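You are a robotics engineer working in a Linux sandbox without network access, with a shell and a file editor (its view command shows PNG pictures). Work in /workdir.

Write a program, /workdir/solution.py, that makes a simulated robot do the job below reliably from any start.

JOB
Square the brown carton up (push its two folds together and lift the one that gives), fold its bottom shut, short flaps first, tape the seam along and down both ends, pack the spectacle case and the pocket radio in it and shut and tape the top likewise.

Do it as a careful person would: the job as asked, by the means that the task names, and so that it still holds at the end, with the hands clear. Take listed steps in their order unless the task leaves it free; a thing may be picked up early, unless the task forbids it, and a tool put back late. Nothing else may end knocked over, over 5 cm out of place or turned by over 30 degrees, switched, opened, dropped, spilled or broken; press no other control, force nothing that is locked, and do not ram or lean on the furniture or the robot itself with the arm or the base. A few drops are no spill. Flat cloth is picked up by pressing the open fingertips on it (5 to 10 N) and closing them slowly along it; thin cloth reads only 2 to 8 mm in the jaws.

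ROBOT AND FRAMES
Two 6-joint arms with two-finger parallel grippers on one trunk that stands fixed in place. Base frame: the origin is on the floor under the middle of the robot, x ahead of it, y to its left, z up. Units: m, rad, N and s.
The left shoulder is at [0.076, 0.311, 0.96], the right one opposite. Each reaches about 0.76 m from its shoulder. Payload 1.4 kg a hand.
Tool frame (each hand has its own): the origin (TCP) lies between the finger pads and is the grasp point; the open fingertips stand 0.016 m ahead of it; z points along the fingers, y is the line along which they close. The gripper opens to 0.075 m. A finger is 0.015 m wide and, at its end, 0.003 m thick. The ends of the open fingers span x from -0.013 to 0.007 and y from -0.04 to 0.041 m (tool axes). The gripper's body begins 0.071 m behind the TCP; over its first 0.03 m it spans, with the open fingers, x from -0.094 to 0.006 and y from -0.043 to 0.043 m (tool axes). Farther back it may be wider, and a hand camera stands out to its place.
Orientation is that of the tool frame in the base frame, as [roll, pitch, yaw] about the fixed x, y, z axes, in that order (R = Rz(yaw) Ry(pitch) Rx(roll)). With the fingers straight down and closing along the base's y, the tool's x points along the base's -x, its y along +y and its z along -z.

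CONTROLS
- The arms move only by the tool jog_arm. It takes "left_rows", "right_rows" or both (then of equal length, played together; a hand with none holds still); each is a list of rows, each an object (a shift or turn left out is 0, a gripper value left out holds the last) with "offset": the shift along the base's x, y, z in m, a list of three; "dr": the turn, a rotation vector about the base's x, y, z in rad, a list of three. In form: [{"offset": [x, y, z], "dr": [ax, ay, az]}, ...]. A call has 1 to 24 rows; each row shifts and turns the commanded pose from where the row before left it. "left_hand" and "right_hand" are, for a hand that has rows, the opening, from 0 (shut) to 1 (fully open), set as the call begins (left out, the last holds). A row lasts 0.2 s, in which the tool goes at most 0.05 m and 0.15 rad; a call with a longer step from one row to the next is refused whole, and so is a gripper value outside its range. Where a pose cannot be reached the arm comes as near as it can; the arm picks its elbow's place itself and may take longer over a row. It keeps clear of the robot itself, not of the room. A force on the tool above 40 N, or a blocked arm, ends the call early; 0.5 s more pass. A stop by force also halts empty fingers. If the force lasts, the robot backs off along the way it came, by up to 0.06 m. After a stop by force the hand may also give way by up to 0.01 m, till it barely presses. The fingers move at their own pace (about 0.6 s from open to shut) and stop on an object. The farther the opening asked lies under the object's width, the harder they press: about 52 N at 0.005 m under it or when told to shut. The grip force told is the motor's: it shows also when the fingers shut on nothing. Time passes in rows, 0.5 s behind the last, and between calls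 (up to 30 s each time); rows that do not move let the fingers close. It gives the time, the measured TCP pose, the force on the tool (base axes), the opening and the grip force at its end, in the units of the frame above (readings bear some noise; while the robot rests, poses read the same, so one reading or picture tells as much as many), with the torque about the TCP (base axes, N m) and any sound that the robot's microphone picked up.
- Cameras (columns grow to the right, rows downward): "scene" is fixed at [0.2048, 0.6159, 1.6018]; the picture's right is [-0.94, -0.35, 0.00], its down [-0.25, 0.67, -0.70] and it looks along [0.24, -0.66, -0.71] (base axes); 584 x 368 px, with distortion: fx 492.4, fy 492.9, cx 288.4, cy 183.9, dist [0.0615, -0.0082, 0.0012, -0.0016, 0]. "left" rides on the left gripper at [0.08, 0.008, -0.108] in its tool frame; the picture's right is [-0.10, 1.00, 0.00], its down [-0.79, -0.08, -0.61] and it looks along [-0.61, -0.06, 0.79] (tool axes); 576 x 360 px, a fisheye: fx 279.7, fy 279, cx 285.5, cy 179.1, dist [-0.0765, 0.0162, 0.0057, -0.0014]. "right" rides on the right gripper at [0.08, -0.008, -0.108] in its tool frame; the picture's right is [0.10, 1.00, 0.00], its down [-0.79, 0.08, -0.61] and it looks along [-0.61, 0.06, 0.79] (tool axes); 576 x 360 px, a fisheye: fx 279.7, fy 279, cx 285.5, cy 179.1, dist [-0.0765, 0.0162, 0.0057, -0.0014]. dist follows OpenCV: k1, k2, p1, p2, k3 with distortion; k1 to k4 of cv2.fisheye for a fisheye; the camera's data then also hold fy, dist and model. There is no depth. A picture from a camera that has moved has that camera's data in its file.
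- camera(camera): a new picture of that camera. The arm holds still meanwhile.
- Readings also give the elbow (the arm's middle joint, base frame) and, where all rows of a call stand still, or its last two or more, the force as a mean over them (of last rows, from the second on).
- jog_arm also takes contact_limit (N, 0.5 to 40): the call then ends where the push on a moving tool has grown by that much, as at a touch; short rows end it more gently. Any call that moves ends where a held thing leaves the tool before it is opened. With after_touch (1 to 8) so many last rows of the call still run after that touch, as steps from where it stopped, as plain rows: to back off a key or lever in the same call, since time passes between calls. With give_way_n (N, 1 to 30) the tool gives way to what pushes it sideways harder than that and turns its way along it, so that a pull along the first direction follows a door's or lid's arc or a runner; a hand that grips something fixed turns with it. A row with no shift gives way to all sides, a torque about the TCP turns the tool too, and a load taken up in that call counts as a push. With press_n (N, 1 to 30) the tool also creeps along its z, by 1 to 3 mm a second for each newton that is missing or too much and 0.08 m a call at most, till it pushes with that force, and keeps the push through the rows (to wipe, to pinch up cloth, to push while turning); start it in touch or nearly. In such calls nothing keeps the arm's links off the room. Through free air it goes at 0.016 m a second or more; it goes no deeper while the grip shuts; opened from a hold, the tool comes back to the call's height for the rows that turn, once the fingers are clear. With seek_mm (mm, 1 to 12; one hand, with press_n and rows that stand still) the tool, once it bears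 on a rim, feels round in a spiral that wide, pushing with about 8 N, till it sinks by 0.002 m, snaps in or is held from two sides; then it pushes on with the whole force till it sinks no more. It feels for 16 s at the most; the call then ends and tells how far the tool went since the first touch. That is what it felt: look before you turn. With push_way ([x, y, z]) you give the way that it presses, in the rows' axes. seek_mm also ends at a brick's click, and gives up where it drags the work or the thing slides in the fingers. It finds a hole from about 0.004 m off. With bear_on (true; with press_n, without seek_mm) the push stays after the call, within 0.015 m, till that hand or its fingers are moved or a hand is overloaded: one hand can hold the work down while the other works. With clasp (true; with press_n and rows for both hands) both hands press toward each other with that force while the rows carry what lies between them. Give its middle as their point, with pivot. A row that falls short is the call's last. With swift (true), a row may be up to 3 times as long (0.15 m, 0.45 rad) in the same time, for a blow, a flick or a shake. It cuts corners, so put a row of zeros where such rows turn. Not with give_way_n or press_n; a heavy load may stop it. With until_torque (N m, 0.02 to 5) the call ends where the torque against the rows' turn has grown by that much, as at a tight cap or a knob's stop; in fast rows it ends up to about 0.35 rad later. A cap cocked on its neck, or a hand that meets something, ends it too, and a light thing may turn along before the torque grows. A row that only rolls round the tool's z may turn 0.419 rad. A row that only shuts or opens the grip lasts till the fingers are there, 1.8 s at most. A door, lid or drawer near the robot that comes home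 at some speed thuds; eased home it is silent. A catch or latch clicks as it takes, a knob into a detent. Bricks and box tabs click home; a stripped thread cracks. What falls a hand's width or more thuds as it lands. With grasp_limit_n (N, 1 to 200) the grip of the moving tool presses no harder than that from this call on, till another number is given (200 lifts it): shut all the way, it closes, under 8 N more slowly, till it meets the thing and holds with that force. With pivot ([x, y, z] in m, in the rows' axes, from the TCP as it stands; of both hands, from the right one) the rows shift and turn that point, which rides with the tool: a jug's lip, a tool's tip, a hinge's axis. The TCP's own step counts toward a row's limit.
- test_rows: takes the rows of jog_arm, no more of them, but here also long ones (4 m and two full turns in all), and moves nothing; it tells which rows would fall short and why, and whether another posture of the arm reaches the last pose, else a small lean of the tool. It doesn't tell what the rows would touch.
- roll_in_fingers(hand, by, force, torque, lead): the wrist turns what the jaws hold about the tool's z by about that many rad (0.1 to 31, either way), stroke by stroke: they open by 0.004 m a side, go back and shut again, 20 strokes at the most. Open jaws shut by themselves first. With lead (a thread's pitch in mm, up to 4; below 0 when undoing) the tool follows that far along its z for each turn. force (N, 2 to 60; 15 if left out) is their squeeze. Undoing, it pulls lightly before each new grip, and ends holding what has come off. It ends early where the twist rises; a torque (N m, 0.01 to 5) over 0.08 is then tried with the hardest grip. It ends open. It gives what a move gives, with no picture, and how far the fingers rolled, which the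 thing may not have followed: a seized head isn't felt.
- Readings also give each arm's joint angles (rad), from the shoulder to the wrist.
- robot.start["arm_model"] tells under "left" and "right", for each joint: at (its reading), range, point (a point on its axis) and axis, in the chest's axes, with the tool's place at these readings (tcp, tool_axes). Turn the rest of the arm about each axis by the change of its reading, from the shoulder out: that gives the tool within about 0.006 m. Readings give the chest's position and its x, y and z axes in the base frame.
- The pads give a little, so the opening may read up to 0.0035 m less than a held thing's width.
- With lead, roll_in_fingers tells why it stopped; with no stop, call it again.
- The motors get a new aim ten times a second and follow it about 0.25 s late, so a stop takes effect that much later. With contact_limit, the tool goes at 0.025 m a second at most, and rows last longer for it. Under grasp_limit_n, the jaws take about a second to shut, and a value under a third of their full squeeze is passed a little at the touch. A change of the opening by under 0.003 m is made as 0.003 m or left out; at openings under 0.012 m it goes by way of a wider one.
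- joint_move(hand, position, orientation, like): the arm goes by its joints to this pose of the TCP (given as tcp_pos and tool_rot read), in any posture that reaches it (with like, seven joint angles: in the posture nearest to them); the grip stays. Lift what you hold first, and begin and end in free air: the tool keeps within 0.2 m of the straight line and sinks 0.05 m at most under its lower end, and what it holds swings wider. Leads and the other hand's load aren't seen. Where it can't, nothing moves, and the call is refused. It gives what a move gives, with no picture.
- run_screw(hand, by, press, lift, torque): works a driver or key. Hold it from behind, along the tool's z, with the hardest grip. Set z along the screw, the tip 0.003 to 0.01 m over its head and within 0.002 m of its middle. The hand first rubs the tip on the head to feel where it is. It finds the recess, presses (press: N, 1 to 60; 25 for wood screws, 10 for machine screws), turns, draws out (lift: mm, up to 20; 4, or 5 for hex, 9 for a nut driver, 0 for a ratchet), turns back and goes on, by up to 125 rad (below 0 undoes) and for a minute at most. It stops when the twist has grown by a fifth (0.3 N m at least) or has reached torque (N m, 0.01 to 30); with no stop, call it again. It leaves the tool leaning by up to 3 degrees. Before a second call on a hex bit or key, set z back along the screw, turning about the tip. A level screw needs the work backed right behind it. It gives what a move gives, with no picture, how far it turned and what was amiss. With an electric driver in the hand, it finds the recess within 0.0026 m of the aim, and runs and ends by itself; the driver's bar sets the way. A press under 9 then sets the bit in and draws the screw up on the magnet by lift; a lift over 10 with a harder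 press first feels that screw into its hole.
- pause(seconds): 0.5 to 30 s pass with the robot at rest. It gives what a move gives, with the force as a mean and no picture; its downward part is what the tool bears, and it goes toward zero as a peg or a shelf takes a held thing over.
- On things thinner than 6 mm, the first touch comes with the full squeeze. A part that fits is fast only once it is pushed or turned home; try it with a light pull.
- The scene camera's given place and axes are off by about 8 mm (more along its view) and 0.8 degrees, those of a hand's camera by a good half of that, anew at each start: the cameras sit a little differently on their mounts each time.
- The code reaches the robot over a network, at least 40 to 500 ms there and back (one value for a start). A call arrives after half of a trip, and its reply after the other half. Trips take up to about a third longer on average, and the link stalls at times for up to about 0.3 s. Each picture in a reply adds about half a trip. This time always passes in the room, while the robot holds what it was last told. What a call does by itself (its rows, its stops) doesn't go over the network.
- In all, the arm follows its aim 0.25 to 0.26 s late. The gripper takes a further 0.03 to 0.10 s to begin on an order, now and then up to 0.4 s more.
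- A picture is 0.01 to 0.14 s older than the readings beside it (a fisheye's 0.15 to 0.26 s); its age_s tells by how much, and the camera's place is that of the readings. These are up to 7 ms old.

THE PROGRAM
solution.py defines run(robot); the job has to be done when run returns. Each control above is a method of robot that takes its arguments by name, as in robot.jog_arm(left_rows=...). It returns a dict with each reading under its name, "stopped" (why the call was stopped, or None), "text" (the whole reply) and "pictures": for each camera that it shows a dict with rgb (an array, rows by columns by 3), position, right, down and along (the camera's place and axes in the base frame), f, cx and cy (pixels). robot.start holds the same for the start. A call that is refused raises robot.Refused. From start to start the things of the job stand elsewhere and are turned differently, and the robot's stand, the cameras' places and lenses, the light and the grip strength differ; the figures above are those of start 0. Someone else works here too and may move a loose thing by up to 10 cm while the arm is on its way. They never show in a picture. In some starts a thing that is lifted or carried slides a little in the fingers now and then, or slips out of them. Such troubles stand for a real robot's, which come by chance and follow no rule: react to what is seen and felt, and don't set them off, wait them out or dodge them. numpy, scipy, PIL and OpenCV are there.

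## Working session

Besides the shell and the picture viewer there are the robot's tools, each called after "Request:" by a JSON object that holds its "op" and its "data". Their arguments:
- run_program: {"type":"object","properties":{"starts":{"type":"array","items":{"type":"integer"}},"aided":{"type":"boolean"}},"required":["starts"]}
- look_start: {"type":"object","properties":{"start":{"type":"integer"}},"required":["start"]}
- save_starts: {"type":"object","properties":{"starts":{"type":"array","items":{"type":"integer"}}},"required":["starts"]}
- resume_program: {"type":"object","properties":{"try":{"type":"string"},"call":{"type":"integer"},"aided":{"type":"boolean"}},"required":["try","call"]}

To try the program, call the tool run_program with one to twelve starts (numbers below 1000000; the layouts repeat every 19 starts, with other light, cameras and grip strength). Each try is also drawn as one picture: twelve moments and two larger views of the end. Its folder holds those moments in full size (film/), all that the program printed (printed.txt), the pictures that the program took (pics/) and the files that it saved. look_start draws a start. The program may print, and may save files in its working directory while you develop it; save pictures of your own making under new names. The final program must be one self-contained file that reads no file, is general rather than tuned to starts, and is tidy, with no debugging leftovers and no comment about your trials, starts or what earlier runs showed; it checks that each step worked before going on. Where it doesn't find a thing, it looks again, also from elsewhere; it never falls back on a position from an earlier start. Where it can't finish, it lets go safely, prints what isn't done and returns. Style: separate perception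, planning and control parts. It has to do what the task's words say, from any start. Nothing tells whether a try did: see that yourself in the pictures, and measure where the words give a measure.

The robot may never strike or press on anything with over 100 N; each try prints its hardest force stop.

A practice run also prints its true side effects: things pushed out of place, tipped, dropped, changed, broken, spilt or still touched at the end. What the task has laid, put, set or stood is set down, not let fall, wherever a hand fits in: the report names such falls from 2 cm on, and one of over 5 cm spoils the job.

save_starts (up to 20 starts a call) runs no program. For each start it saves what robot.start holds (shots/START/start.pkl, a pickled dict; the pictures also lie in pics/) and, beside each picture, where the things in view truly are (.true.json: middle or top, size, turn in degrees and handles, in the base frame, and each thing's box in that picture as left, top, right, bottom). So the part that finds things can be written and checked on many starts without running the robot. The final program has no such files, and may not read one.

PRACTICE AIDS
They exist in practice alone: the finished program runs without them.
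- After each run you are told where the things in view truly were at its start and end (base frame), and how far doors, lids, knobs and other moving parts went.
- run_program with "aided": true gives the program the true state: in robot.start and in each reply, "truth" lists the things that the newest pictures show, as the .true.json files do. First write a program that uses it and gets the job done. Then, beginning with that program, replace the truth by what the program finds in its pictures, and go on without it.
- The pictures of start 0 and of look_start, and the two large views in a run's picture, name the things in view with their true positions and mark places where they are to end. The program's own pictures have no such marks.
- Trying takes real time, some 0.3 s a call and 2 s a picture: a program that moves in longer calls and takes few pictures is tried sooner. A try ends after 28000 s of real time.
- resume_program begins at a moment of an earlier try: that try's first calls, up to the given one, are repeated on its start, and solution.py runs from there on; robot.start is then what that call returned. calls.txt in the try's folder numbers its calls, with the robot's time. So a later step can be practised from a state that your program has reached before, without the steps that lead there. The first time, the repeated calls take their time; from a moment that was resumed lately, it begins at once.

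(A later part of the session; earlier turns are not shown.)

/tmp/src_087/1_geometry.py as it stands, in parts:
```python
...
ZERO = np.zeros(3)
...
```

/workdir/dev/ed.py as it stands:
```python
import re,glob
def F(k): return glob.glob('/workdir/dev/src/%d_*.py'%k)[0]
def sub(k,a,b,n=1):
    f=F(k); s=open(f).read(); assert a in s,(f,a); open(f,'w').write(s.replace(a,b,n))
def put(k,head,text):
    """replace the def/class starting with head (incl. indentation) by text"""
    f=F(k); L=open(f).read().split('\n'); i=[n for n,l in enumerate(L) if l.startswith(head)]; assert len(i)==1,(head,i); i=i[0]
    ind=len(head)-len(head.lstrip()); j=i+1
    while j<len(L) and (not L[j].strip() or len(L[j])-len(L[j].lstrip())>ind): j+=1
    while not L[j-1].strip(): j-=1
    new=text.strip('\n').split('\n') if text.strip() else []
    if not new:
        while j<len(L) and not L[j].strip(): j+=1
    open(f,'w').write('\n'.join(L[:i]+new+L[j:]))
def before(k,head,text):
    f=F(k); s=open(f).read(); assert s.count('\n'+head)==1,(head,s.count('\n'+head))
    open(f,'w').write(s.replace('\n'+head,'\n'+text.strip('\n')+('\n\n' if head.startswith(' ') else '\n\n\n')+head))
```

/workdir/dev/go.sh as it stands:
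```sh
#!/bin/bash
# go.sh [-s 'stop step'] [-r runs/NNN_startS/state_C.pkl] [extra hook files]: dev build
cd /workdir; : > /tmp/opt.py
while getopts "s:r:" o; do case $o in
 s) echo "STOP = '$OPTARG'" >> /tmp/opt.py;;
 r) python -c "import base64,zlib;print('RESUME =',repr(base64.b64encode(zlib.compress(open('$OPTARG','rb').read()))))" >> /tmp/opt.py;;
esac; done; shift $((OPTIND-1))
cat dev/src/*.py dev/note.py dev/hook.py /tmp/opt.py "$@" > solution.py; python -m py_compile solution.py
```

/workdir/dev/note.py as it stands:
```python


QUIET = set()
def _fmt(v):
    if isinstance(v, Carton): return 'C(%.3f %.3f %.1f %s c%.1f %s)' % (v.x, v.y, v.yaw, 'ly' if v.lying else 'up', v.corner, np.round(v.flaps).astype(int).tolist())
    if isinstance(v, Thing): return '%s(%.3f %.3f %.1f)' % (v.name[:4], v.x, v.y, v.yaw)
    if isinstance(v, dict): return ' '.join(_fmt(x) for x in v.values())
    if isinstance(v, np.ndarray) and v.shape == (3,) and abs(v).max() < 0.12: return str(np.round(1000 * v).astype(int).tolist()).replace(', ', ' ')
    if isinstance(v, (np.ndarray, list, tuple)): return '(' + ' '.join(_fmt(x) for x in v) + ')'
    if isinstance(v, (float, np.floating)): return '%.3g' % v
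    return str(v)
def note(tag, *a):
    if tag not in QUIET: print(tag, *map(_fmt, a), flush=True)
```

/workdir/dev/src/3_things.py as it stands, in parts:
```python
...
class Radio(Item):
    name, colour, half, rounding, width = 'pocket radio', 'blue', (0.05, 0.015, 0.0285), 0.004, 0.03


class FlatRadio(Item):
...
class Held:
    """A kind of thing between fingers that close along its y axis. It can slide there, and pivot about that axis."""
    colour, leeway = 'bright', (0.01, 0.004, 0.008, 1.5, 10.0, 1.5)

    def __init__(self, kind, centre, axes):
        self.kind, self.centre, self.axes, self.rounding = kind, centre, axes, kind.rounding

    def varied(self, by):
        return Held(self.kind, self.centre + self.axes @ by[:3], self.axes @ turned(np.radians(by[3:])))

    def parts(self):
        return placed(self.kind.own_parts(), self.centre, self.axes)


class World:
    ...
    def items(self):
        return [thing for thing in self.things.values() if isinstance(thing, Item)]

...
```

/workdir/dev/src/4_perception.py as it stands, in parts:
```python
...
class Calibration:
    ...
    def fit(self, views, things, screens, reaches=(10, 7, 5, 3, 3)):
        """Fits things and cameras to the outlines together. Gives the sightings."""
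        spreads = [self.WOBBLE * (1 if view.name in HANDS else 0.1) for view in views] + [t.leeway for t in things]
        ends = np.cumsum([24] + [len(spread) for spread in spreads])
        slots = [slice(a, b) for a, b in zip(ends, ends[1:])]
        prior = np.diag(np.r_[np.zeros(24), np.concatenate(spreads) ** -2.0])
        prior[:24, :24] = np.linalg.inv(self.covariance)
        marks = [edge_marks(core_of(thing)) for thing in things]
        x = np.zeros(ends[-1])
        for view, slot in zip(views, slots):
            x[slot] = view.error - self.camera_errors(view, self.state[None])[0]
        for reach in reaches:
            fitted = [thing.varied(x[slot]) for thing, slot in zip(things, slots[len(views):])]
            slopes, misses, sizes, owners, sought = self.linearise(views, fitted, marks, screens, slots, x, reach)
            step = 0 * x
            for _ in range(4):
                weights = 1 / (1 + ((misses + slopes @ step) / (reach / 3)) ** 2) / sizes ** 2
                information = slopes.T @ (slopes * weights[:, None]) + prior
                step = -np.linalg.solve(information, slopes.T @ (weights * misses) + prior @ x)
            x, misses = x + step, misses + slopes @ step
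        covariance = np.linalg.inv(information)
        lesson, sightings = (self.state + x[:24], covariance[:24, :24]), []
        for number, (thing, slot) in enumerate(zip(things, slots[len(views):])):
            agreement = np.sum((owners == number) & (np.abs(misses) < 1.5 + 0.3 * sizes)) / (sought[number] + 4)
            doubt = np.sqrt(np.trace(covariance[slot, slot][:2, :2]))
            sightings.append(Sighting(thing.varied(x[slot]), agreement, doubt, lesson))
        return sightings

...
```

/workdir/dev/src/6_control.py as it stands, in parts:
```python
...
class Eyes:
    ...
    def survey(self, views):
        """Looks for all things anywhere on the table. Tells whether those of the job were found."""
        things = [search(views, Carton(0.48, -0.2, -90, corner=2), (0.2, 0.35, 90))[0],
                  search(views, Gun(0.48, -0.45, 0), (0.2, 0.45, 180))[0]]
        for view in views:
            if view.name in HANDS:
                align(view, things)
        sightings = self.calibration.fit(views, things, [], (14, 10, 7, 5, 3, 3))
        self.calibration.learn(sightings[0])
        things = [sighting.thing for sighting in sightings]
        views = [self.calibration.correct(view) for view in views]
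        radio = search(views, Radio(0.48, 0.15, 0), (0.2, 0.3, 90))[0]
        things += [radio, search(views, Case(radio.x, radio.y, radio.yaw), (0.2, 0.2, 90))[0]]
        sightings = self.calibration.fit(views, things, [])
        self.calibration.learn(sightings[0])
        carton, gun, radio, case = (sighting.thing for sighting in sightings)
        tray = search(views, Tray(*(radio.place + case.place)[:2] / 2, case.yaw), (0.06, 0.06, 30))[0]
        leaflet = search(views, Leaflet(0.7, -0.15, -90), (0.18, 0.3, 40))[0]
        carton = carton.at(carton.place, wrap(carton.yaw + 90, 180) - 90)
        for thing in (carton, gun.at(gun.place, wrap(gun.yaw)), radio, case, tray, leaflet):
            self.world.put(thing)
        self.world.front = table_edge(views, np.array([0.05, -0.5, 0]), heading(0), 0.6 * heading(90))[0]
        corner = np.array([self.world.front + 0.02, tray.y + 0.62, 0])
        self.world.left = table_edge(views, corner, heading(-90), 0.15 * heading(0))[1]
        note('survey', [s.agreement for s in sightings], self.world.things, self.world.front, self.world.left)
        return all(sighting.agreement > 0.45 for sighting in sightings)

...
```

View /tmp/v.png

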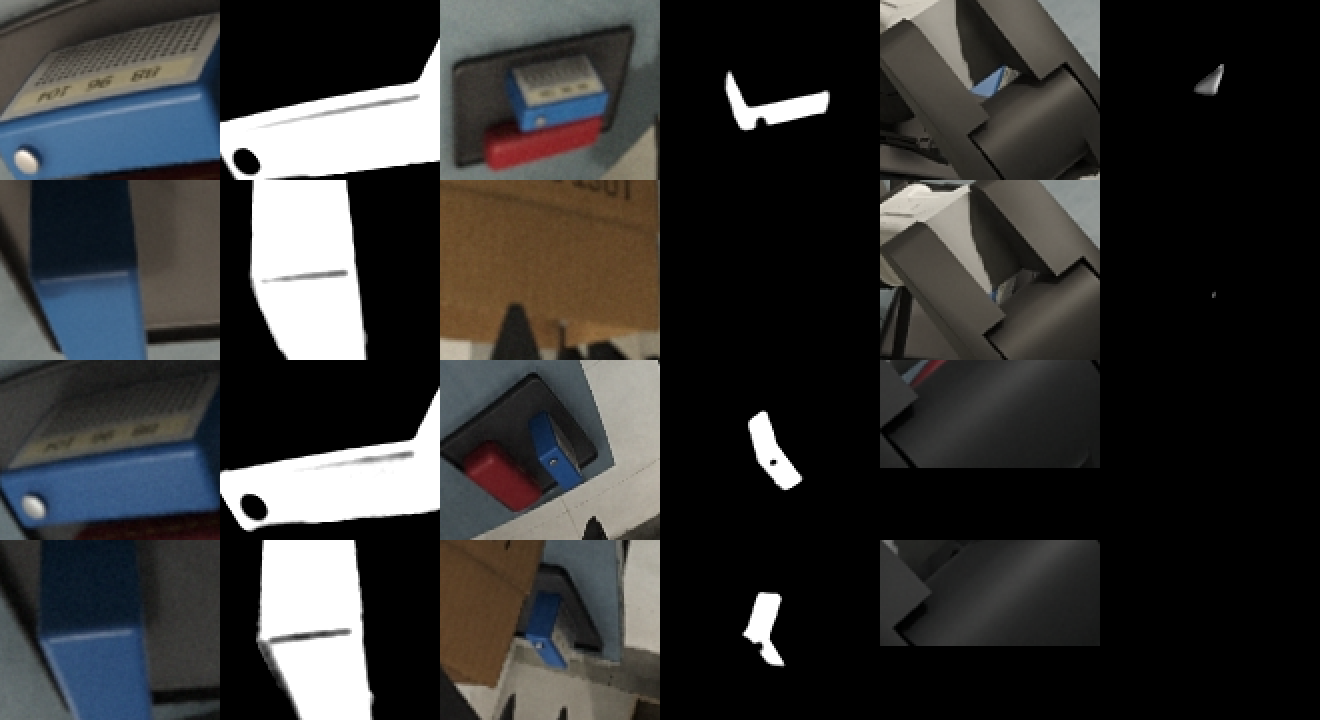

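```bash
cd /workdir; sed -n '/^class Thing/,/^class Carton/p;/^class FlatRadio/,/^class Gun/p;/^class World/,$p' dev/src/3_things.py; sed -n '/^class Sighting/,/^class Calib/p' dev/src/4_perception.py
```

```text
class Thing:
    """Something on the table. It is made of boxes (`parts`) with rounded edges and shows in one `colour`.

    `leeway` is how far each of its parameters may be off, `roaming` how far round its place it is sought. `probes` are
    points in its own level frame, each set with the colour that it shows; `HUB` is the middle of the most striking.
    """
    x: float
    y: float
    yaw: float

    HUB, rounding = ZERO, 0.0
    leeway, roaming = (0.05, 0.05, 20.0), (0.12, 0.12, 35)

    @property
    def place(self):
        return np.array([self.x, self.y, 0.0])

    @property
    def along(self):
        return heading(self.yaw)

    @property
    def across(self):
        return heading(self.yaw + 90)

    @property
    def axes(self):
        return yawed(self.yaw)

    def at(self, place, yaw):
        return replace(self, x=place[0], y=place[1], yaw=yaw)

    def toward(self, other, share):
        return self.at(self.place + share * (other.place - self.place), self.yaw + share * (other.yaw - self.yaw))

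    def apart(self, other):
        """How far the other lies from this one, a degree of turn counting as two millimetres."""
        return np.hypot(norm(other.place - self.place), 0.002 * (other.yaw - self.yaw))

    def varied(self, by):
        return replace(self, x=self.x + by[0], y=self.y + by[1], yaw=self.yaw + by[2])

    def hull(self):
        return self.parts()

    def fallen(self):
        """The other states that the thing may be in after it has slipped out of the fingers here."""
        return ()


def lattice(xs, ys, z):
    return np.array([(x, y, z) for x in xs for y in ys])


def ring(half_x, half_y, z):
    return np.vstack([lattice(np.linspace(-half_x, half_x, 7), (-half_y, half_y), z),
                      lattice((-half_x, half_x), np.linspace(-half_y, half_y, 6)[1:-1], z)])


@dataclass(frozen=True)
class Carton(Thing):
class FlatRadio(Item):
    name, colour, half, rounding, width = 'pocket radio', 'blue', (0.05, 0.0285, 0.015), 0.004, 0.057


class Tray(Thing):
    """The shallow tray in which the items lie. Its x axis is its long one; `width` is that of its rim."""
    name, colour, width = 'tray', 'black', 0.004

    @property
    def centre(self):
        return self.place + (TABLE + 0.007) * UP

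    def parts(self):
        return [Box(self.centre, self.axes, np.array([0.11, 0.08, 0.007]))]

    def probes(self):
        return [(ring(0.103, 0.073, TABLE + 0.01), 'dark'), (ring(0.123, 0.093, TABLE + 0.005), 'table')]

    def carries(self, item, there):
        """Where an item in the tray is when the tray has been moved to another place."""
        turn = there.yaw - self.yaw
        return item.at(there.place + yawed(turn) @ (item.place - self.place), item.yaw + turn)


class Leaflet(Thing):
    """The folded sheet that stands behind the work like a tent; its origin is the middle of its front foot."""
    name = 'leaflet'

    def parts(self):
        face = Box(np.array([0, 0.052, TABLE + 0.131]), about(0, np.radians(-20)), np.array([0.21, 0.004, 0.141]))
        return placed([face, span((-0.21, 0.09, TABLE), (0.21, 0.193, TABLE + 0.265))], self.place, yawed(self.yaw))

    def probes(self):
        def on_face(xs, rises):
            return np.array([(x, 0.364 * rise, TABLE + rise) for x in xs for rise in rises])

        margin = [on_face(np.linspace(-0.2, 0.2, 11), [0.008]), on_face((-0.202, 0.202), np.linspace(0.03, 0.24, 6))]
        drawings = on_face(np.add.outer((-0.145, -0.045, 0.055, 0.155), (-0.01, 0.01)).ravel(), (0.055, 0.07, 0.16, 0.175))
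        beside = [lattice(np.linspace(-0.2, 0.2, 11), [-0.015], TABLE), lattice((-0.23, 0.23), (0, 0.04, 0.08), TABLE)]
        return [(np.vstack(margin), 'paper'), (drawings, 'brown'), (np.vstack(beside), 'worktop')]


class Gun(Thing):
class World:
    """What is known of the table: the things on it by name, its front and left edges, and the places to be kept free.

    After a move that may have failed, a thing has other states in which it may be, until it is seen again.
    """

    def __init__(self):
        self.things, self.otherwise, self.front, self.left, self.reserved = {}, {}, None, None, []

    @property
    def carton(self):
        return self.things[Carton.name]

    @property
    def items(self):
        return [thing for thing in self.things.values() if isinstance(thing, Item)]

    def put(self, thing, *otherwise):
        self.things[thing.name], self.otherwise[thing.name] = thing, otherwise

    def without(self, *names):
        world = copy(self)
        world.things = {name: thing for name, thing in self.things.items() if name not in names}
        return world

    def obstacles(self, *without):
        return [box for thing in self.without(*without).things.values() for box in thing.hull()]

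    def surroundings(self, *without):
        """All obstacles but the carton."""
        return self.obstacles(Carton.name, *without)


class Sighting(namedtuple('Sighting', 'thing agreement doubt lesson')):
    """A fitted thing, the share of its outline that the pictures bear out, and how uncertain its place is."""

    @property
    def worth(self):
        return self.agreement * (self.doubt < (0.013 if self.agreement > 0.75 else 0.009))


class Calibration:
```

```bash
cd /workdir/dev; cat > /tmp/e.py <<'E'
from ed import *
sub(3,"""`HUB` is the middle of the most striking.
    \"\"\"""","""`HUB` is the middle of the most striking.
    `PLAIN` is about the share of its outline that shows in its colour.
    \"\"\"""")
sub(3,"HUB, rounding = ZERO, 0.0","HUB, PLAIN, rounding = ZERO, 1.0, 0.0")
sub(3,"""(0.05, 0.015, 0.0285), 0.004, 0.03
""","""(0.05, 0.015, 0.0285), 0.004, 0.03
    PLAIN = 0.82
""")
sub(3,"""(0.05, 0.0285, 0.015), 0.004, 0.057
""","""(0.05, 0.0285, 0.015), 0.004, 0.057
    PLAIN = 0.82
""")
sub(3,"colour, leeway = 'bright', (0.01, 0.004, 0.008, 1.5, 10.0, 1.5)","colour, PLAIN, leeway = 'bright', 0.88, (0.01, 0.004, 0.008, 1.5, 10.0, 1.5)")
sub(4,"""            agreement = np.sum((owners == number) & (np.abs(misses) < 1.5 + 0.3 * sizes)) / (sought[number] + 4)
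""","""            borne_out = np.sum((owners == number) & (np.abs(misses) < 1.5 + 0.3 * sizes))
            agreement = borne_out / (sought[number] + 4) / thing.PLAIN
""")
sub(6,"sighting.agreement > 0.45 for","sighting.agreement > 0.42 for")
E
PYTHONPATH=. python /tmp/e.py; cd ..; cat dev/h_drop.py; grep -h "look" runs/095*/detail.txt runs/087*/detail.txt runs/085*/detail.txt| python -c "
import sys,re,numpy as np
R={}
for l in sys.stdin:
    m=re.match(r'\s+#\d+ look (ok|NO) (.*?) (C|tape|pock|spec|tray)\(',l)
    if not m: continue
    a=max(float(x.split('/')[0]) for x in re.split('[ ,]',m.group(2)))
    R.setdefault(m.group(3),[]).append((a,m.group(1)=='ok'))
for k,v in R.items():
    v=np.array(v); print(k,len(v),'fails',int((v[:,1]==0).sum()),np.percentile(v[:,0],[0,5,25,50]).round(2))
"; dev/go.sh
```

```text
# test aid: lets the item go at a chosen moment
_note4 = note; DROPS = dict(DROPS) if 'DROPS' in globals() else {}
_reach, _sic = Arms.reach, Worker.stand_in_carton
def drop(arms):
    arms.grip('left', 0.075); raise Trouble('test drop')
def sic_(self):
    how = DROPS.get(self.packing.kind.name)
    if how == 'early':
        del DROPS[self.packing.kind.name]; a = self.arms.aim['left']
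        self.arms.send({'left': [Aim(a.point, a.axes @ about(2, 0.6), at=a.at)]}); drop(self.arms)
    _sic(self)
def reach_(self, aims, *a, **k):
    _reach(self, aims, *a, **k); g = self.load['left']
    if g and DROPS.get(g.kind.name) == 'over' and sys._getframe(1).f_code.co_name == 'stand_in_carton':
        del DROPS[g.kind.name]; drop(self)
Arms.reach, Worker.stand_in_carton = reach_, sic_
MOST = 6
tray 40 fails 0 [0.56 0.6  0.66 0.74]
pock 45 fails 1 [0.59 0.61 0.69 0.78]
spec 43 fails 0 [0.78 0.79 0.84 0.88]
C 702 fails 1 [0.57 0.76 0.85 0.9 ]
tape 133 fails 20 [0.39 0.45 0.65 0.76]
```

Request:
{"op": "run_program", "data": {"starts": [83,67,53,38,42,43], "aided": true}}

```text
start 83: the program ran to its end; ended at 1289 s after 864 calls; force stops 0; side effects: none; picture: runs/096_start83/film.png
truly, at the start (base frame, m): brown carton middle [0.471, -0.179, 0.737], turned -89.0 degrees; spectacle case middle [0.583, 0.137, 0.757], turned -141.0 degrees; brown carton inside top [0.431, -0.18, 0.813], turned -89.0 degrees; pocket radio middle [0.518, 0.088, 0.77], turned -55.0 degrees; brown carton front bottom flap middle [0.387, -0.18, 0.737], turned to 0.0 degrees (shut 90.0, open 0.0); brown carton left bottom flap middle [0.39, -0.145, 0.743], turned to 0.0 degrees (shut 90.0, open 0.0); brown carton back bottom flap middle [0.39, -0.33, 0.746], turned to 0.0 degrees (shut 90.0, open 0.0); brown carton left wall middle [0.47, -0.144, 0.743], turned to 2.0 degrees (shut 90.0, open 0.0); brown carton back wall middle [0.474, -0.329, 0.746], turned to 178.0 degrees (shut 90.0, open 0.0); brown carton left top flap middle [0.55, -0.142, 0.743], turned to 0.0 degrees (shut 90.0, open 0.0); brown carton front top flap middle [0.555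, -0.177, 0.737], turned to 0.0 degrees (shut 90.0, open 0.0); brown carton back top flap middle [0.557, -0.327, 0.746], turned to 0.0 degrees (shut 90.0, open 0.0)
truly, at the end (base frame, m): brown carton middle [0.558, -0.043, 0.782], turned -51.0 degrees; brown carton back top flap middle [0.468, -0.116, 0.828], turned to 90.2 degrees (shut 90.0, open 0.0); brown carton back wall middle [0.439, -0.141, 0.782], turned to 89.8 degrees (shut 90.0, open 0.0); brown carton right top flap middle [0.546, -0.149, 0.824], turned to 89.9 degrees (shut 90.0, open 0.0); brown carton left top flap middle [0.451, -0.035, 0.818], turned to 99.2 degrees (shut 90.0, open 0.0); brown carton front top flap middle [0.529, -0.068, 0.828], turned to 90.2 degrees (shut 90.0, open 0.0); brown carton left wall middle [0.427, -0.006, 0.782], turned to 90.2 degrees (shut 90.0, open 0.0)
truly, parts that move: brown carton front bottom flap turns from 90 (shut) to 0 (open) degrees: 0 at the start, -2.5 to 90.5 on the way, 90 at the end; brown carton left bottom flap turns from 90 (shut) to 0 (open) degrees: 0 at the start, 0 to 160.8 on the way, 89.7 at the end; brown carton back bottom flap turns from 90 (shut) to 0 (open) degrees: 0 at the start, -8.6 to 90.5 on the way, 90 at the end; brown carton left wall turns from 90 (shut) to 0 (open) degrees: 2 at the start, 2 to 135 on the way, 90.2 at the end; brown carton back wall turns from 90 (shut) to 0 (open) degrees: 178 at the start, 45 to 178 on the way, 89.8 at the end; brown carton left top flap turns from 90 (shut) to 0 (open) degrees: 0 at the start, -1.5 to 164.4 on the way, 99.2 at the end; brown carton front top flap turns from 90 (shut) to 0 (open) degrees: 0 at the start, -9.1 to 90.2 on the way, 90.2 at the end; brown carton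 back top flap turns from 90 (shut) to 0 (open) degrees: 0 at the start, -1.1 to 90.3 on the way, 90.2 at the end
#0 finding the    #6 survey True cart ERR -1 -1 z0.742 y0.1 t0 c=2 tape ERR 0 -1 z0.764 y0.6 t0  pock ERR -1 2 z0.770 y1.9 t0  spec ERR -0 3 z0.757 y0.2 t0  tray ERR -1 2 z0.742 y2.2 t0 
#6 making room   #11 look NO 0.42/6.3 0.42/6.3 tray(0.550 0.115 -50.8) ERR -1 2 z0.742 y2.2 t0 
  #22 look NO 0.45/6.3 0.45/6.3 tray(0.550 0.118 -52.2) ERR -1 5 z0.742 y0.8 t0 
#46 squaring the #104 standing it  #128 folding the  #242 laying the t #267 taping the b load 0.772 [-13 0 -2] (0.655 -0.954 -0.344)
taped TTTTTTTTTT.
#347 turning the  #392 standing it  #417 packing the    #439 look NO 0.45/5.0 0.40/5.2 C(0.354 -0.162 -50.3 up c90.1 [-1, 4, 1, -4]) ERR 51 40 z0.784 y-0.4 t98 c=87 b:94/93/-/90 t:0/-0/0/0
  #444 look NO 0.30/5.8 0.49/5.1 C(0.354 -0.162 -50.3 up c90.1 [-1, 4, 1, -4]) ERR 51 40 z0.784 y-0.4 t98 c=87 b:94/93/90/90 t:0/-0/0/0
  #449 look NO 0.44/5.2 0.43/5.1 C(0.354 -0.162 -50.3 up c90.1 [-1, 4, 1, -4]) ERR 51 41 z0.784 y-0.6 t98 c=87 b:94/93/90/90 t:0/-0/0/0
  #456 STOP None ["rightrow 12 (row 12: the arm would meet the robot's body; short by 0.003 m and 0.052 rad)"]
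#457 TROUBLE ['pack', 'stand_in_carton', 'approach', 'stand_by', 'go', 'travel']
Trouble: a pose was out of reach.
#487 packing the  #549 folding the  #678 taping the t load 0.646 [-20 2 -5] (0.594 -0.0977 -1.46)
  #705 look NO 0.49/7.8 0.25/5.8 C(0.539 -0.113 -35.4 up c90.3 [92, 83, 51, 29]) ERR 34 -24 z0.782 y0.7 t90 c=90 b:-/90/90/90 t:99/87/46/52
taped TTTTTTTTTTT
#785 putting the  #811 putting the  #862 taking the h The carton is packed and taped.
end #864 t=1289 cpu=92

start 67: the program ran to its end; ended at 1083 s after 687 calls; force stops 0; side effects: none; picture: runs/096_start67/film.png
truly, at the start (base frame, m): brown carton middle [0.413, -0.128, 0.737], turned -108.0 degrees; spectacle case middle [0.457, 0.122, 0.757], turned 118.0 degrees; brown carton inside top [0.375, -0.116, 0.813], turned -108.0 degrees; pocket radio middle [0.42, 0.196, 0.77], turned -156.0 degrees; brown carton front bottom flap middle [0.333, -0.102, 0.737], turned to 0.0 degrees (shut 90.0, open 0.0); brown carton left bottom flap middle [0.347, -0.07, 0.743], turned to 0.0 degrees (shut 90.0, open 0.0); brown carton back bottom flap middle [0.288, -0.245, 0.746], turned to 0.0 degrees (shut 90.0, open 0.0); brown carton left wall middle [0.424, -0.094, 0.743], turned to 2.0 degrees (shut 90.0, open 0.0); brown carton back wall middle [0.368, -0.27, 0.746], turned to 178.0 degrees (shut 90.0, open 0.0); brown carton right bottom flap middle [0.281, -0.28, 0.739], turned to -0.0 degrees (shut 90.0, open 0.0); brown carton front top flap middle [0.493, -0.153, 0.737], turned to 0.0 degrees (shut 90.0, open 0.0); brown carton left top flap middle [0.5, -0.118, 0.743], turned to 0.0 degrees (shut 90.0, open 0.0); brown carton back top flap middle [0.447, -0.296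, 0.746], turned to 0.0 degrees (shut 90.0, open 0.0); lost property tray middle [0.439, 0.158, 0.742], turned 116.0 degrees
truly, at the end (base frame, m): brown carton middle [0.544, -0.018, 0.782], turned -36.0 degrees; brown carton back top flap middle [0.474, -0.11, 0.828], turned to 90.2 degrees (shut 90.0, open 0.0); brown carton left top flap middle [0.438, -0.036, 0.818], turned to 98.9 degrees (shut 90.0, open 0.0); brown carton back wall middle [0.452, -0.141, 0.782], turned to 89.0 degrees (shut 90.0, open 0.0); brown carton left wall middle [0.407, -0.014, 0.782], turned to 91.0 degrees (shut 90.0, open 0.0); brown carton front top flap middle [0.522, -0.049, 0.828], turned to 90.0 degrees (shut 90.0, open 0.0); lost property tray middle [0.44, 0.159, 0.742], turned 116.0 degrees
truly, parts that move: brown carton front bottom flap turns from 90 (shut) to 0 (open) degrees: 0 at the start, -2.7 to 90.4 on the way, 90 at the end; brown carton left bottom flap turns from 90 (shut) to 0 (open) degrees: 0 at the start, 0 to 156 on the way, 89.7 at the end; brown carton back bottom flap turns from 90 (shut) to 0 (open) degrees: 0 at the start, -8.1 to 90.4 on the way, 90 at the end; brown carton left wall turns from 90 (shut) to 0 (open) degrees: 2 at the start, 2 to 135 on the way, 91 at the end; brown carton back wall turns from 90 (shut) to 0 (open) degrees: 178 at the start, 45 to 178 on the way, 89 at the end; brown carton right bottom flap turns from 90 (shut) to 0 (open) degrees: -0 at the start, -0.1 to 157 on the way, 89.7 at the end; brown carton front top flap turns from 90 (shut) to 0 (open) degrees: 0 at the start, -7.8 to 90 on the way, 90 at the end; brown carton left top flap turns from 90 (shut) to 0 (open) degrees: 0 at the start, 0 to 163.3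 on the way, 98.9 at the end
#0 finding the    #6 survey True cart ERR 8 -6 z0.742 y0.3 t0 c=2 tape ERR 11 -8 z0.764 y0.9 t0  pock ERR 10 -1 z0.770 y0.1 t0  spec ERR 9 -2 z0.757 y-0.2 t0  tray ERR 13 -1 z0.742 y1.3 t0 
#6 making room #6 squaring the #77 standing it  #100 folding the  #213 laying the t #239 taping the b load 0.706 [-12 0 1] (0.853 -1.06 -0.388)
taped TTTTTTTTTTT
#320 turning the  #365 standing it  #389 packing the  #420 packing the  #450 folding the  #580 taping the t load 0.735 [-15 0 1] (3.8 -2.2 -0.416)
taped TTTTTTTTTTT
#657 putting the  #685 putting the  #685 taking the h The carton is packed and taped.
end #687 t=1083 cpu=76

start 53: the program ran to its end; ended at 1203 s after 760 calls; force stops 0; side effects: none; picture: runs/096_start53/film.png
truly, at the start (base frame, m): brown carton middle [0.526, -0.253, 0.737], turned -84.0 degrees; spectacle case middle [0.528, 0.08, 0.757], turned -45.0 degrees; brown carton inside top [0.487, -0.257, 0.813], turned -84.0 degrees; pocket radio middle [0.584, 0.021, 0.77], turned 41.0 degrees; brown carton front bottom flap middle [0.443, -0.261, 0.737], turned to 0.0 degrees (shut 90.0, open 0.0); brown carton left bottom flap middle [0.443, -0.226, 0.743], turned to 0.0 degrees (shut 90.0, open 0.0); brown carton back bottom flap middle [0.458, -0.41, 0.746], turned to 0.0 degrees (shut 90.0, open 0.0); brown carton left wall middle [0.522, -0.218, 0.743], turned to 2.0 degrees (shut 90.0, open 0.0); brown carton back wall middle [0.541, -0.402, 0.746], turned to 178.0 degrees (shut 90.0, open 0.0); brown carton left top flap middle [0.602, -0.21, 0.743], turned to 0.0 degrees (shut 90.0, open 0.0); brown carton front top flap middle [0.609, -0.244, 0.737], turned to 0.0 degrees (shut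 90.0, open 0.0); brown carton back top flap middle [0.624, -0.394, 0.746], turned to 0.0 degrees (shut 90.0, open 0.0); red tape gun middle [0.538, -0.661, 0.764], turned 9.0 degrees
truly, at the end (base frame, m): brown carton middle [0.511, -0.084, 0.782], turned -48.0 degrees; brown carton back top flap middle [0.424, -0.16, 0.828], turned to 90.2 degrees (shut 90.0, open 0.0); brown carton back wall middle [0.396, -0.186, 0.782], turned to 89.7 degrees (shut 90.0, open 0.0); brown carton right top flap middle [0.503, -0.19, 0.824], turned to 90.0 degrees (shut 90.0, open 0.0); brown carton front top flap middle [0.483, -0.11, 0.828], turned to 90.3 degrees (shut 90.0, open 0.0); brown carton left top flap middle [0.404, -0.08, 0.818], turned to 99.1 degrees (shut 90.0, open 0.0); brown carton left wall middle [0.379, -0.052, 0.782], turned to 90.3 degrees (shut 90.0, open 0.0)
truly, parts that move: brown carton front bottom flap turns from 90 (shut) to 0 (open) degrees: 0 at the start, -1.7 to 90.5 on the way, 90 at the end; brown carton left bottom flap turns from 90 (shut) to 0 (open) degrees: 0 at the start, 0 to 159.6 on the way, 89.7 at the end; brown carton back bottom flap turns from 90 (shut) to 0 (open) degrees: 0 at the start, -9.6 to 90.5 on the way, 90 at the end; brown carton left wall turns from 90 (shut) to 0 (open) degrees: 2 at the start, 2 to 135 on the way, 90.3 at the end; brown carton back wall turns from 90 (shut) to 0 (open) degrees: 178 at the start, 45 to 178 on the way, 89.7 at the end; brown carton left top flap turns from 90 (shut) to 0 (open) degrees: 0 at the start, 0 to 163.6 on the way, 99.1 at the end; brown carton front top flap turns from 90 (shut) to 0 (open) degrees: 0 at the start, -6.7 to 90.3 on the way, 90.3 at the end;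 brown carton back top flap turns from 90 (shut) to 0 (open) degrees: 0 at the start, -1.4 to 90.3 on the way, 90.2 at the end
#0 finding the    #6 survey True cart ERR -4 -6 z0.742 y-1.0 t0 c=2 tape ERR -8 -6 z0.764 y1.1 t0  pock ERR 4 -5 z0.770 y-0.5 t0  spec ERR 2 -3 z0.757 y-0.3 t0  tray ERR 1 4 z0.742 y-0.0 t0 
#6 making room #36 squaring the #95 standing it  #120 folding the  #235 laying the t #262 taping the b load 0.651 [-12 1 -1] (1.03 1.18 -0.706)
taped TTTTTTTTTTT
#343 turning the  #388 standing it  #414 packing the  #448 packing the  #483 folding the  #612 taping the t load 0.731 [-11 -1 -1] (0.927 0.087 0.59)
taped TTTTTTTTTTT
#690 putting the  #716 putting the  #758 taking the h The carton is packed and taped.
end #760 t=1203 cpu=75

start 38: the program ran to its end; ended at 1076 s after 685 calls; force stops 0; side effects: none; picture: runs/096_start38/film.png
truly, at the start (base frame, m): brown carton middle [0.52, -0.091, 0.737], turned -121.0 degrees; spectacle case middle [0.456, 0.22, 0.757], turned 0.0 degrees; brown carton inside top [0.486, -0.071, 0.813], turned -121.0 degrees; pocket radio middle [0.538, 0.217, 0.77], turned 86.0 degrees; brown carton back bottom flap middle [0.371, -0.177, 0.746], turned to 0.0 degrees (shut 90.0, open 0.0); brown carton right bottom flap middle [0.357, -0.209, 0.739], turned to -0.0 degrees (shut 90.0, open 0.0); brown carton back wall middle [0.443, -0.22, 0.746], turned to 178.0 degrees (shut 90.0, open 0.0); brown carton front bottom flap middle [0.448, -0.048, 0.737], turned to 0.0 degrees (shut 90.0, open 0.0); brown carton left bottom flap middle [0.47, -0.02, 0.743], turned to 0.0 degrees (shut 90.0, open 0.0); brown carton left wall middle [0.538, -0.061, 0.743], turned to 2.0 degrees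 (shut 90.0, open 0.0); brown carton back top flap middle [0.515, -0.263, 0.746], turned to 0.0 degrees (shut 90.0, open 0.0); brown carton front top flap middle [0.592, -0.134, 0.737], turned to 0.0 degrees (shut 90.0, open 0.0); brown carton left top flap middle [0.607, -0.102, 0.743], turned to 0.0 degrees (shut 90.0, open 0.0); lost property tray middle [0.496, 0.218, 0.742], turned -2.0 degrees
truly, at the end (base frame, m): brown carton middle [0.555, -0.022, 0.782], turned -38.0 degrees; brown carton left top flap middle [0.449, -0.038, 0.818], turned to 98.5 degrees (shut 90.0, open 0.0); brown carton back top flap middle [0.484, -0.113, 0.828], turned to 90.3 degrees (shut 90.0, open 0.0); brown carton back wall middle [0.46, -0.143, 0.782], turned to 89.7 degrees (shut 90.0, open 0.0); brown carton left wall middle [0.419, -0.014, 0.782], turned to 90.3 degrees (shut 90.0, open 0.0); brown carton front top flap middle [0.532, -0.052, 0.828], turned to 90.3 degrees (shut 90.0, open 0.0); lost property tray middle [0.496, 0.218, 0.742], turned -2.0 degrees
truly, parts that move: brown carton back bottom flap turns from 90 (shut) to 0 (open) degrees: 0 at the start, -8.6 to 90.5 on the way, 90 at the end; brown carton right bottom flap turns from 90 (shut) to 0 (open) degrees: -0 at the start, -0.1 to 162.1 on the way, 89.7 at the end; brown carton back wall turns from 90 (shut) to 0 (open) degrees: 178 at the start, 45 to 178 on the way, 89.7 at the end; brown carton front bottom flap turns from 90 (shut) to 0 (open) degrees: 0 at the start, -2.3 to 90.5 on the way, 90 at the end; brown carton left bottom flap turns from 90 (shut) to 0 (open) degrees: 0 at the start, 0 to 161 on the way, 89.7 at the end; brown carton left wall turns from 90 (shut) to 0 (open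) degrees: 2 at the start, 2 to 135 on the way, 90.3 at the end; brown carton back top flap turns from 90 (shut) to 0 (open) degrees: 0 at the start, -1.7 to 90.3 on the way, 90.3 at the end; brown carton front top flap turns from 90 (shut) to 0 (open) degrees: 0 at the start, -10 to 90.3 on the way, 90.3 at the end
#0 finding the    #6 survey True cart ERR -7 -1 z0.741 y-0.7 t0 c=2 tape ERR -11 -2 z0.764 y0.1 t0  pock ERR -1 0 z0.770 y-0.2 t0  spec ERR -2 0 z0.757 y-0.6 t0  tray ERR -0 1 z0.742 y1.4 t0 
#6 making room #6 squaring the #67 standing it  #91 folding the  #207 laying the t #232 taping the b load 0.637 [-7 -1 2] (1.28 2.47 0.256)
taped TTTTTTTTTTT
#314 turning the  #359 standing it  #384 packing the  #416 packing the  #448 folding the  #580 taping the t load 0.626 [-13 0 1] (0.142 -0.863 0.0351)
taped TTTTTTTTTTT
#656 putting the  #683 putting the  #683 taking the h The carton is packed and taped.
end #685 t=1076 cpu=71

start 42: the program ran to its end; ended at 1369 s after 769 calls; force stops 0; side effects: none; picture: runs/096_start42/film.png
truly, at the start (base frame, m): brown carton middle [0.548, -0.174, 0.737], turned -100.0 degrees; spectacle case middle [0.584, 0.072, 0.757], turned 96.0 degrees; brown carton inside top [0.509, -0.167, 0.813], turned -100.0 degrees; pocket radio middle [0.579, 0.154, 0.77], turned -178.0 degrees; brown carton back bottom flap middle [0.439, -0.307, 0.746], turned to 0.0 degrees (shut 90.0, open 0.0); brown carton front bottom flap middle [0.466, -0.159, 0.737], turned to 0.0 degrees (shut 90.0, open 0.0); brown carton left bottom flap middle [0.476, -0.126, 0.743], turned to 0.0 degrees (shut 90.0, open 0.0); brown carton right bottom flap middle [0.436, -0.342, 0.739], turned to -0.0 degrees (shut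 90.0, open 0.0); brown carton back wall middle [0.521, -0.322, 0.746], turned to 178.0 degrees (shut 90.0, open 0.0); brown carton left wall middle [0.554, -0.14, 0.743], turned to 2.0 degrees (shut 90.0, open 0.0); brown carton back top flap middle [0.604, -0.337, 0.746], turned to 0.0 degrees (shut 90.0, open 0.0); brown carton front top flap middle [0.631, -0.189, 0.737], turned to 0.0 degrees (shut 90.0, open 0.0); brown carton left top flap middle [0.633, -0.154, 0.743], turned to 0.0 degrees (shut 90.0, open 0.0)
truly, at the end (base frame, m): brown carton middle [0.588, -0.096, 0.782], turned -71.0 degrees; brown carton back top flap middle [0.479, -0.134, 0.828], turned to 90.2 degrees (shut 90.0, open 0.0); brown carton back wall middle [0.443, -0.146, 0.782], turned to 89.6 degrees (shut 90.0, open 0.0); brown carton right top flap middle [0.54, -0.191, 0.824], turned to 90.0 degrees (shut 90.0, open 0.0); brown carton left top flap middle [0.491, -0.052, 0.818], turned to 99.6 degrees (shut 90.0, open 0.0); brown carton front top flap middle [0.552, -0.109, 0.828], turned to 90.3 degrees (shut 90.0, open 0.0); brown carton right wall middle [0.553, -0.227, 0.782], turned to 90.4 degrees (shut 90.0, open 0.0); brown carton left wall middle [0.478, -0.016, 0.782], turned to 90.4 degrees (shut 90.0, open 0.0)
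truly, parts that move: brown carton back bottom flap turns from 90 (shut) to 0 (open) degrees: 0 at the start, -8.8 to 90.5 on the way, 90 at the end; brown carton front bottom flap turns from 90 (shut) to 0 (open) degrees: 0 at the start, -0.5 to 90.5 on the way, 90 at the end; brown carton left bottom flap turns from 90 (shut) to 0 (open) degrees: 0 at the start, 0 to 160.2 on the way, 89.7 at the end; brown carton right bottom flap turns from 90 (shut) to 0 (open) degrees: -0 at the start, -0.1 to 161.5 on the way, 89.7 at the end; brown carton back wall turns from 90 (shut) to 0 (open) degrees: 178 at the start, 45 to 178 on the way, 89.6 at the end; brown carton left wall turns from 90 (shut) to 0 (open) degrees: 2 at the start, 2 to 135 on the way, 90.4 at the end; brown carton back top flap turns from 90 (shut) to 0 (open) degrees: 0 at the start, -1.5 to 90.3 on the way, 90.2 at the end; brown carton front top flap turns from 90 (shut) to 0 (open) degrees: 0 at the start, -6.4 to 90.3 on the way, 90.3 at the end
#0 finding the    #6 survey True cart ERR -5 -3 z0.742 y-1.1 t0 c=2 tape ERR -9 -3 z0.764 y-0.4 t0  pock ERR 1 -1 z0.770 y-1.7 t0  spec ERR -0 -0 z0.757 y-2.3 t0  tray ERR -0 1 z0.742 y-0.3 t0 
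#6 making room #33 squaring the #90 standing it  #114 folding the  #229 laying the t #254 taping the b load 0.672 [-3 2 -3] (1.11 -0.963 -0.428)
taped TTTTTTTTTTT
#336 turning the  #381 standing it  #406 packing the  #439 packing the  #471 folding the  #601 taping the t load 0.708 [-8 -2 -2] (0.354 -0.739 1.33)
taped TTTTTTTTTTT
#697 putting the  #723 putting the    #762 look NO 0.51/4.3,0.11/50.1 0.51/4.3,0.51/4.3 tray(0.582 0.113 3.7) ERR -7 -1 z0.742 y-1.3 t0 
#767 taking the h The carton is packed and taped.
end #769 t=1369 cpu=75

start 43: the program ran to its end; ended at 1144 s after 674 calls; force stops 0; side effects: none; picture: runs/096_start43/film.png
truly, at the start (base frame, m): brown carton middle [0.502, 0.021, 0.737], turned -77.0 degrees; spectacle case middle [0.554, 0.228, 0.757], turned 80.0 degrees; brown carton inside top [0.464, 0.012, 0.813], turned -77.0 degrees; pocket radio middle [0.571, 0.308, 0.77], turned 166.0 degrees; brown carton front bottom flap middle [0.42, 0.002, 0.737], turned to 0.0 degrees (shut 90.0, open 0.0); brown carton left bottom flap middle [0.416, 0.037, 0.743], turned to 0.0 degrees (shut 90.0, open 0.0); brown carton back bottom flap middle [0.454, -0.144, 0.746], turned to 0.0 degrees (shut 90.0, open 0.0); brown carton left wall middle [0.494, 0.055, 0.743], turned to 2.0 degrees (shut 90.0, open 0.0); brown carton back wall middle [0.536, -0.126, 0.746], turned to 178.0 degrees (shut 90.0, open 0.0); brown carton left top flap middle [0.572, 0.073, 0.743], turned to 0.0 degrees (shut 90.0, open 0.0); brown carton front top flap middle [0.584, 0.039, 0.737], turned to 0.0 degrees (shut 90.0, open 0.0); brown carton back top flap middle [0.617, -0.107, 0.746], turned to 0.0 degrees (shut 90.0, open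 0.0)
truly, at the end (base frame, m): brown carton middle [0.552, -0.02, 0.782], turned -34.0 degrees; brown carton left top flap middle [0.447, -0.041, 0.818], turned to 99.7 degrees (shut 90.0, open 0.0); brown carton left wall middle [0.416, -0.02, 0.782], turned to 90.3 degrees (shut 90.0, open 0.0); brown carton back top flap middle [0.486, -0.114, 0.828], turned to 90.2 degrees (shut 90.0, open 0.0); brown carton back wall middle [0.464, -0.146, 0.782], turned to 89.7 degrees (shut 90.0, open 0.0); brown carton front top flap middle [0.53, -0.051, 0.828], turned to 90.1 degrees (shut 90.0, open 0.0); brown carton right top flap middle [0.569, -0.124, 0.824], turned to 89.9 degrees (shut 90.0, open 0.0); brown carton right wall middle [0.6, -0.146, 0.782], turned to 90.3 degrees (shut 90.0, open 0.0)
truly, parts that move: brown carton front bottom flap turns from 90 (shut) to 0 (open) degrees: 0 at the start, -2.1 to 90.5 on the way, 90 at the end; brown carton left bottom flap turns from 90 (shut) to 0 (open) degrees: 0 at the start, 0 to 160.2 on the way, 89.7 at the end; brown carton back bottom flap turns from 90 (shut) to 0 (open) degrees: 0 at the start, -7.6 to 90.2 on the way, 90 at the end; brown carton left wall turns from 90 (shut) to 0 (open) degrees: 2 at the start, 2 to 135 on the way, 90.3 at the end; brown carton back wall turns from 90 (shut) to 0 (open) degrees: 178 at the start, 45 to 178 on the way, 89.7 at the end; brown carton left top flap turns from 90 (shut) to 0 (open) degrees: 0 at the start, 0 to 165 on the way, 99.7 at the end; brown carton front top flap turns from 90 (shut) to 0 (open) degrees: 0 at the start, -6.9 to 90.1 on the way, 90.1 at the end; brown carton back top flap turns from 90 (shut) to 0 (open) degrees: 0 at the start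, -1.6 to 90.3 on the way, 90.2 at the end
#0 finding the    #6 survey True cart ERR c=2 tape ERR -1 -6 z0.764 y0.0 t0  pock ERR 6 0 z0.770 y0.5 t0  spec ERR 5 -1 z0.757 y-0.3 t0  tray ERR 6 1 z0.742 y1.7 t0 
#6 making room #6 squaring the #68 standing it  #91 folding the  #204 laying the t #228 taping the b load 0.812 [-8 -3 -2] (0.915 3.09 0.0999)
taped TTTTTTTTTTT
#308 turning the  #354 standing it  #378 packing the  #408 packing the  #440 folding the  #570 taping the t load 0.685 [-10 -1 -2] (0.696 -1.44 -1.78)
taped TTTTTTTTTTT
#646 putting the  #672 putting the  #672 taking the h The carton is packed and taped.
end #674 t=1144 cpu=69
```

```bash
cd /workdir; grep -v "^attitude\|^upend\|^clasp\|^fold\|^crease" runs/096_start83/detail.txt | sed -n '/STEP standing it on/,/STEP folding the top/p' | cut -c1-175; grep -v "^roll" runs/096_start83/detail.txt | sed -n '/STEP taping the top/,/STEP putting the tape/p' | cut -c1-175; sed -n 3p runs/096_start83/detail.txt | cut -c150-; sed -n '/^def packing_place/,/^def pinch_for/p' dev/src/5_planning.py
```

```text
STEP standing it on its bottom
#392 t=589 standing it on its bottom
packing for (-0.24 -1.02 0.35 -1.79 0.55 -1.89)
packing for (-0.23 -1.41 0.47 -1.75 0.2 -1.96)
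place packing_place 0.97 (0.417 -0.115 -55.1) -0.411
place upending_place 0.599 (0.472 -0.114 -77.7) 0.6
  #400 look ok 0.94/4.1 C(0.472 -0.113 -77.3 ly c90.0 [1, 0, 1, 0]) ERR -5 1 z0.813 y0.3 t180 c=87 b:96/95/90/90 t:0/-0/0/0
  #417 look ok 0.87/4.7,0.84/4.5,0.83/4.5 C(0.421 -0.119 -53.8 up c90.1 [2, 4, 2, 4]) ERR -2 -2 z0.782 y0.5 t90 c=87 b:94/93/90/90 t:0/-0/-1/0
STEP packing the spectacle case
#417 t=635 packing the spectacle case
packing for (-0.24 -1.02 0.35 -1.79 0.55 -1.89)
packing for (-0.23 -1.41 0.47 -1.75 0.2 -1.96)
place packing_place 0.97 (0.417 -0.115 -55.1) 0.874
packing for (0.32 -1.41 0.47 -1.75 0.2 -1.96)
  #423 look ok 0.86/9.7 spec(0.569 0.235 -50.5) ERR -5 5 z0.757 y-0.5 t0 
gap 0.0552
  #434 look ok 0.34/5.8 0.91/4.7 C(0.354 -0.162 -50.3 up c90.1 [-1, 4, 1, -4]) ERR -1 -1 z0.782 y3.2 t90 c=87 b:94/93/90/90 t:0/-0/0/0
  #439 look NO 0.45/5.0 0.40/5.2 C(0.354 -0.162 -50.3 up c90.1 [-1, 4, 1, -4]) ERR 51 40 z0.784 y-0.4 t98 c=87 b:94/93/-/90 t:0/-0/0/0
  #444 look NO 0.30/5.8 0.49/5.1 C(0.354 -0.162 -50.3 up c90.1 [-1, 4, 1, -4]) ERR 51 40 z0.784 y-0.4 t98 c=87 b:94/93/90/90 t:0/-0/0/0
  #449 look NO 0.44/5.2 0.43/5.1 C(0.354 -0.162 -50.3 up c90.1 [-1, 4, 1, -4]) ERR 51 41 z0.784 y-0.6 t98 c=87 b:94/93/90/90 t:0/-0/0/0
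  #454 look ok 0.59/5.1 0.28/5.2 C(0.281 -0.201 -49.7 up c90.1 [2, -5, -3, -11]) ERR -22 2 z0.784 y0.1 t98 c=87 b:94/93/90/90 t:0/-0/0/0
  #456 STOP None ["rightrow 12 (row 12: the arm would meet the robot's body; short by 0.003 m and 0.052 rad)"]
#457 TROUBLE ['pack', 'stand_in_carton', 'approach', 'stand_by', 'go', 'travel']
  #465 look ok 0.85/4.8 C(0.306 -0.206 -48.4 up c90.1 [-6, 0, 1, 0]) ERR -6 -3 z0.782 y0.9 t90 c=87 b:94/93/90/90 t:0/-0/0/0
  #470 look ok 0.60/5.7 0.60/5.7 C(0.307 -0.205 -49.0 up c90.1 [-8, 4, 1, 0]) ERR -5 -2 z0.782 y0.4 t90 c=87 b:94/93/-/90 t:0/-0/1/0
  #487 look ok 0.87/7.2,0.87/7.2 spec(0.342 -0.209 -50.6) ERR -5 -3 z0.781 y-1.6 t19 
STEP packing the pocket radio
#487 t=734 packing the pocket radio
packing for (-0.24 -1.02 0.35 -1.79 0.55 -1.89)
place packing_place 0.994 (0.426 -0.129 -54.9) -2.85
  #495 look ok 0.81/4.1 C(0.302 -0.198 -50.3 up c90.2 [-3, 0, 1, 3]) ERR -7 -2 z0.782 y1.1 t90 c=87 b:-/90/-/90 t:-2/-0/1/0
  #511 look ok 0.86/4.0,0.11/6.2 C(0.429 -0.126 -55.3 up c90.2 [-2, -1, 1, 1]) ERR -4 2 z0.782 y-0.2 t90 c=87 b:-/90/90/90 t:-2/-0/1/0
packing for (-0.23 -1.02 0.44 -1.79 0.55 -1.89)
  #518 look ok 1.05/9.4 pock(0.494 0.173 -56.3) ERR -2 -4 z0.770 y-0.3 t0 
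  #523 look ok 1.02/7.7 pock(0.492 0.176 -56.6) ERR -4 -1 z0.770 y-0.6 t0 
gap 0.0297
  #533 look ok 0.72/5.7 0.71/5.7 C(0.437 -0.131 -53.7 up c90.2 [-1, 3, -3, 4]) ERR 4 -2 z0.782 y1.4 t90 c=87 b:93/90/90/90 t:-2/-0/1/0
  #549 look ok 0.99/6.0,1.03/6.1,0.73/6.0 pock(0.429 -0.192 -49.3) ERR -2 -5 z0.773 y0.7 t0 
STEP folding the top shut
STEP taping the top
#678 t=1024 taping the top
place taping_place 0.513 (0.503 -0.0891 -38.2) 0.148
  #683 look ok 0.72/4.8 0.72/4.8 tape(0.438 -0.595 37.8) ERR -2 -3 z0.764 y0.8 t0 
gap 0.0219
  #700 look ok 0.56/5.3 0.50/11.0 C(0.539 -0.113 -35.4 up c90.3 [92, 83, 51, 29]) ERR 34 -24 z0.782 y0.7 t90 c=90 b:-/90/-/90 t:99/87/46/52
  #705 look NO 0.49/7.8 0.25/5.8 C(0.539 -0.113 -35.4 up c90.3 [92, 83, 51, 29]) ERR 34 -24 z0.782 y0.7 t90 c=90 b:-/90/90/90 t:99/87/46/52
  #710 look ok 0.66/5.9 0.27/7.4 C(0.496 -0.087 -36.3 up c90.3 [92, 82, 51, 28]) ERR -8 2 z0.782 y-0.2 t90 c=90 b:-/90/-/90 t:99/87/46/52
  #715 look ok 0.62/7.1 0.30/6.9 C(0.541 -0.116 -35.3 up c90.3 [92, 84, 51, 31]) ERR 37 -27 z0.782 y0.8 t90 c=90 b:-/90/-/90 t:99/87/46/52
  #720 look NO 0.41/13.8 0.21/5.9 C(0.541 -0.116 -35.3 up c90.3 [92, 84, 51, 31]) ERR 37 -27 z0.782 y0.8 t90 c=90 b:-/90/90/90 t:99/87/46/52
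  #725 look ok 0.65/6.0 0.51/6.6 C(0.497 -0.088 -36.5 up c90.3 [92, 82, 51, 44]) ERR -8 1 z0.782 y-0.4 t90 c=90 b:-/90/-/90 t:99/87/46/52
  #730 look NO 0.63/12.2 0.44/5.2 C(0.497 -0.088 -36.5 up c90.3 [92, 82, 51, 44]) ERR -8 1 z0.782 y-0.4 t90 c=90 b:-/90/-/90 t:99/87/46/52
pressing [-6 3 -3]
steadying 0.502 (-0.0112 0.0344 -50.9 56.9 59.6)
  #785 look ok 0.82/4.6,0.78/4.6 C(0.503 -0.087 -34.3 up c90.3 [90, 90, 77, 85]) ERR -6 3 z0.782 y0.6 t90 c=90 b:-/-/-/- t:99/90/90/90
STEP putting the tape gun back
ray(0.550 0.115 -50.8) leaf(0.680 -0.272 -84.5) 0.294 0.447
def packing_place(carton, world, content=0.0):
    """Where the open carton is within easy reach of the left hand, and out of its way as it takes the items."""
    boxes, liked = world.surroundings(), nominal_packing(world)
    packings = [(item, packing_for(item, liked, world.surroundings(item.name))) for item in world.items]
    q = ARMS['left'].solve(*poses_of([aim for item, packing in packings for aim in packing.grasp.stations(item)]))[0]
    taking = ARMS['left'].spheres(q, hand_spheres(OPEN))

    def rate(there):
        reach = min(packing.ease(packing.way(there), boxes) for _, packing in packings)
        clear = (box_distance(taking[..., :3], there.hull()) - taking[..., 3]).min() / 0.04
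        away = 1.5 * norm(there.place - liked.place) + 0.005 * abs(there.yaw - liked.yaw)
        return min(reach, clear, footing(there, world), 1) - away

    return best_place(carton, rate, [liked.x, liked.y - 0.02, liked.yaw], [0.03, 0.05, 10], content)


def pinch_for(trays, world):
```

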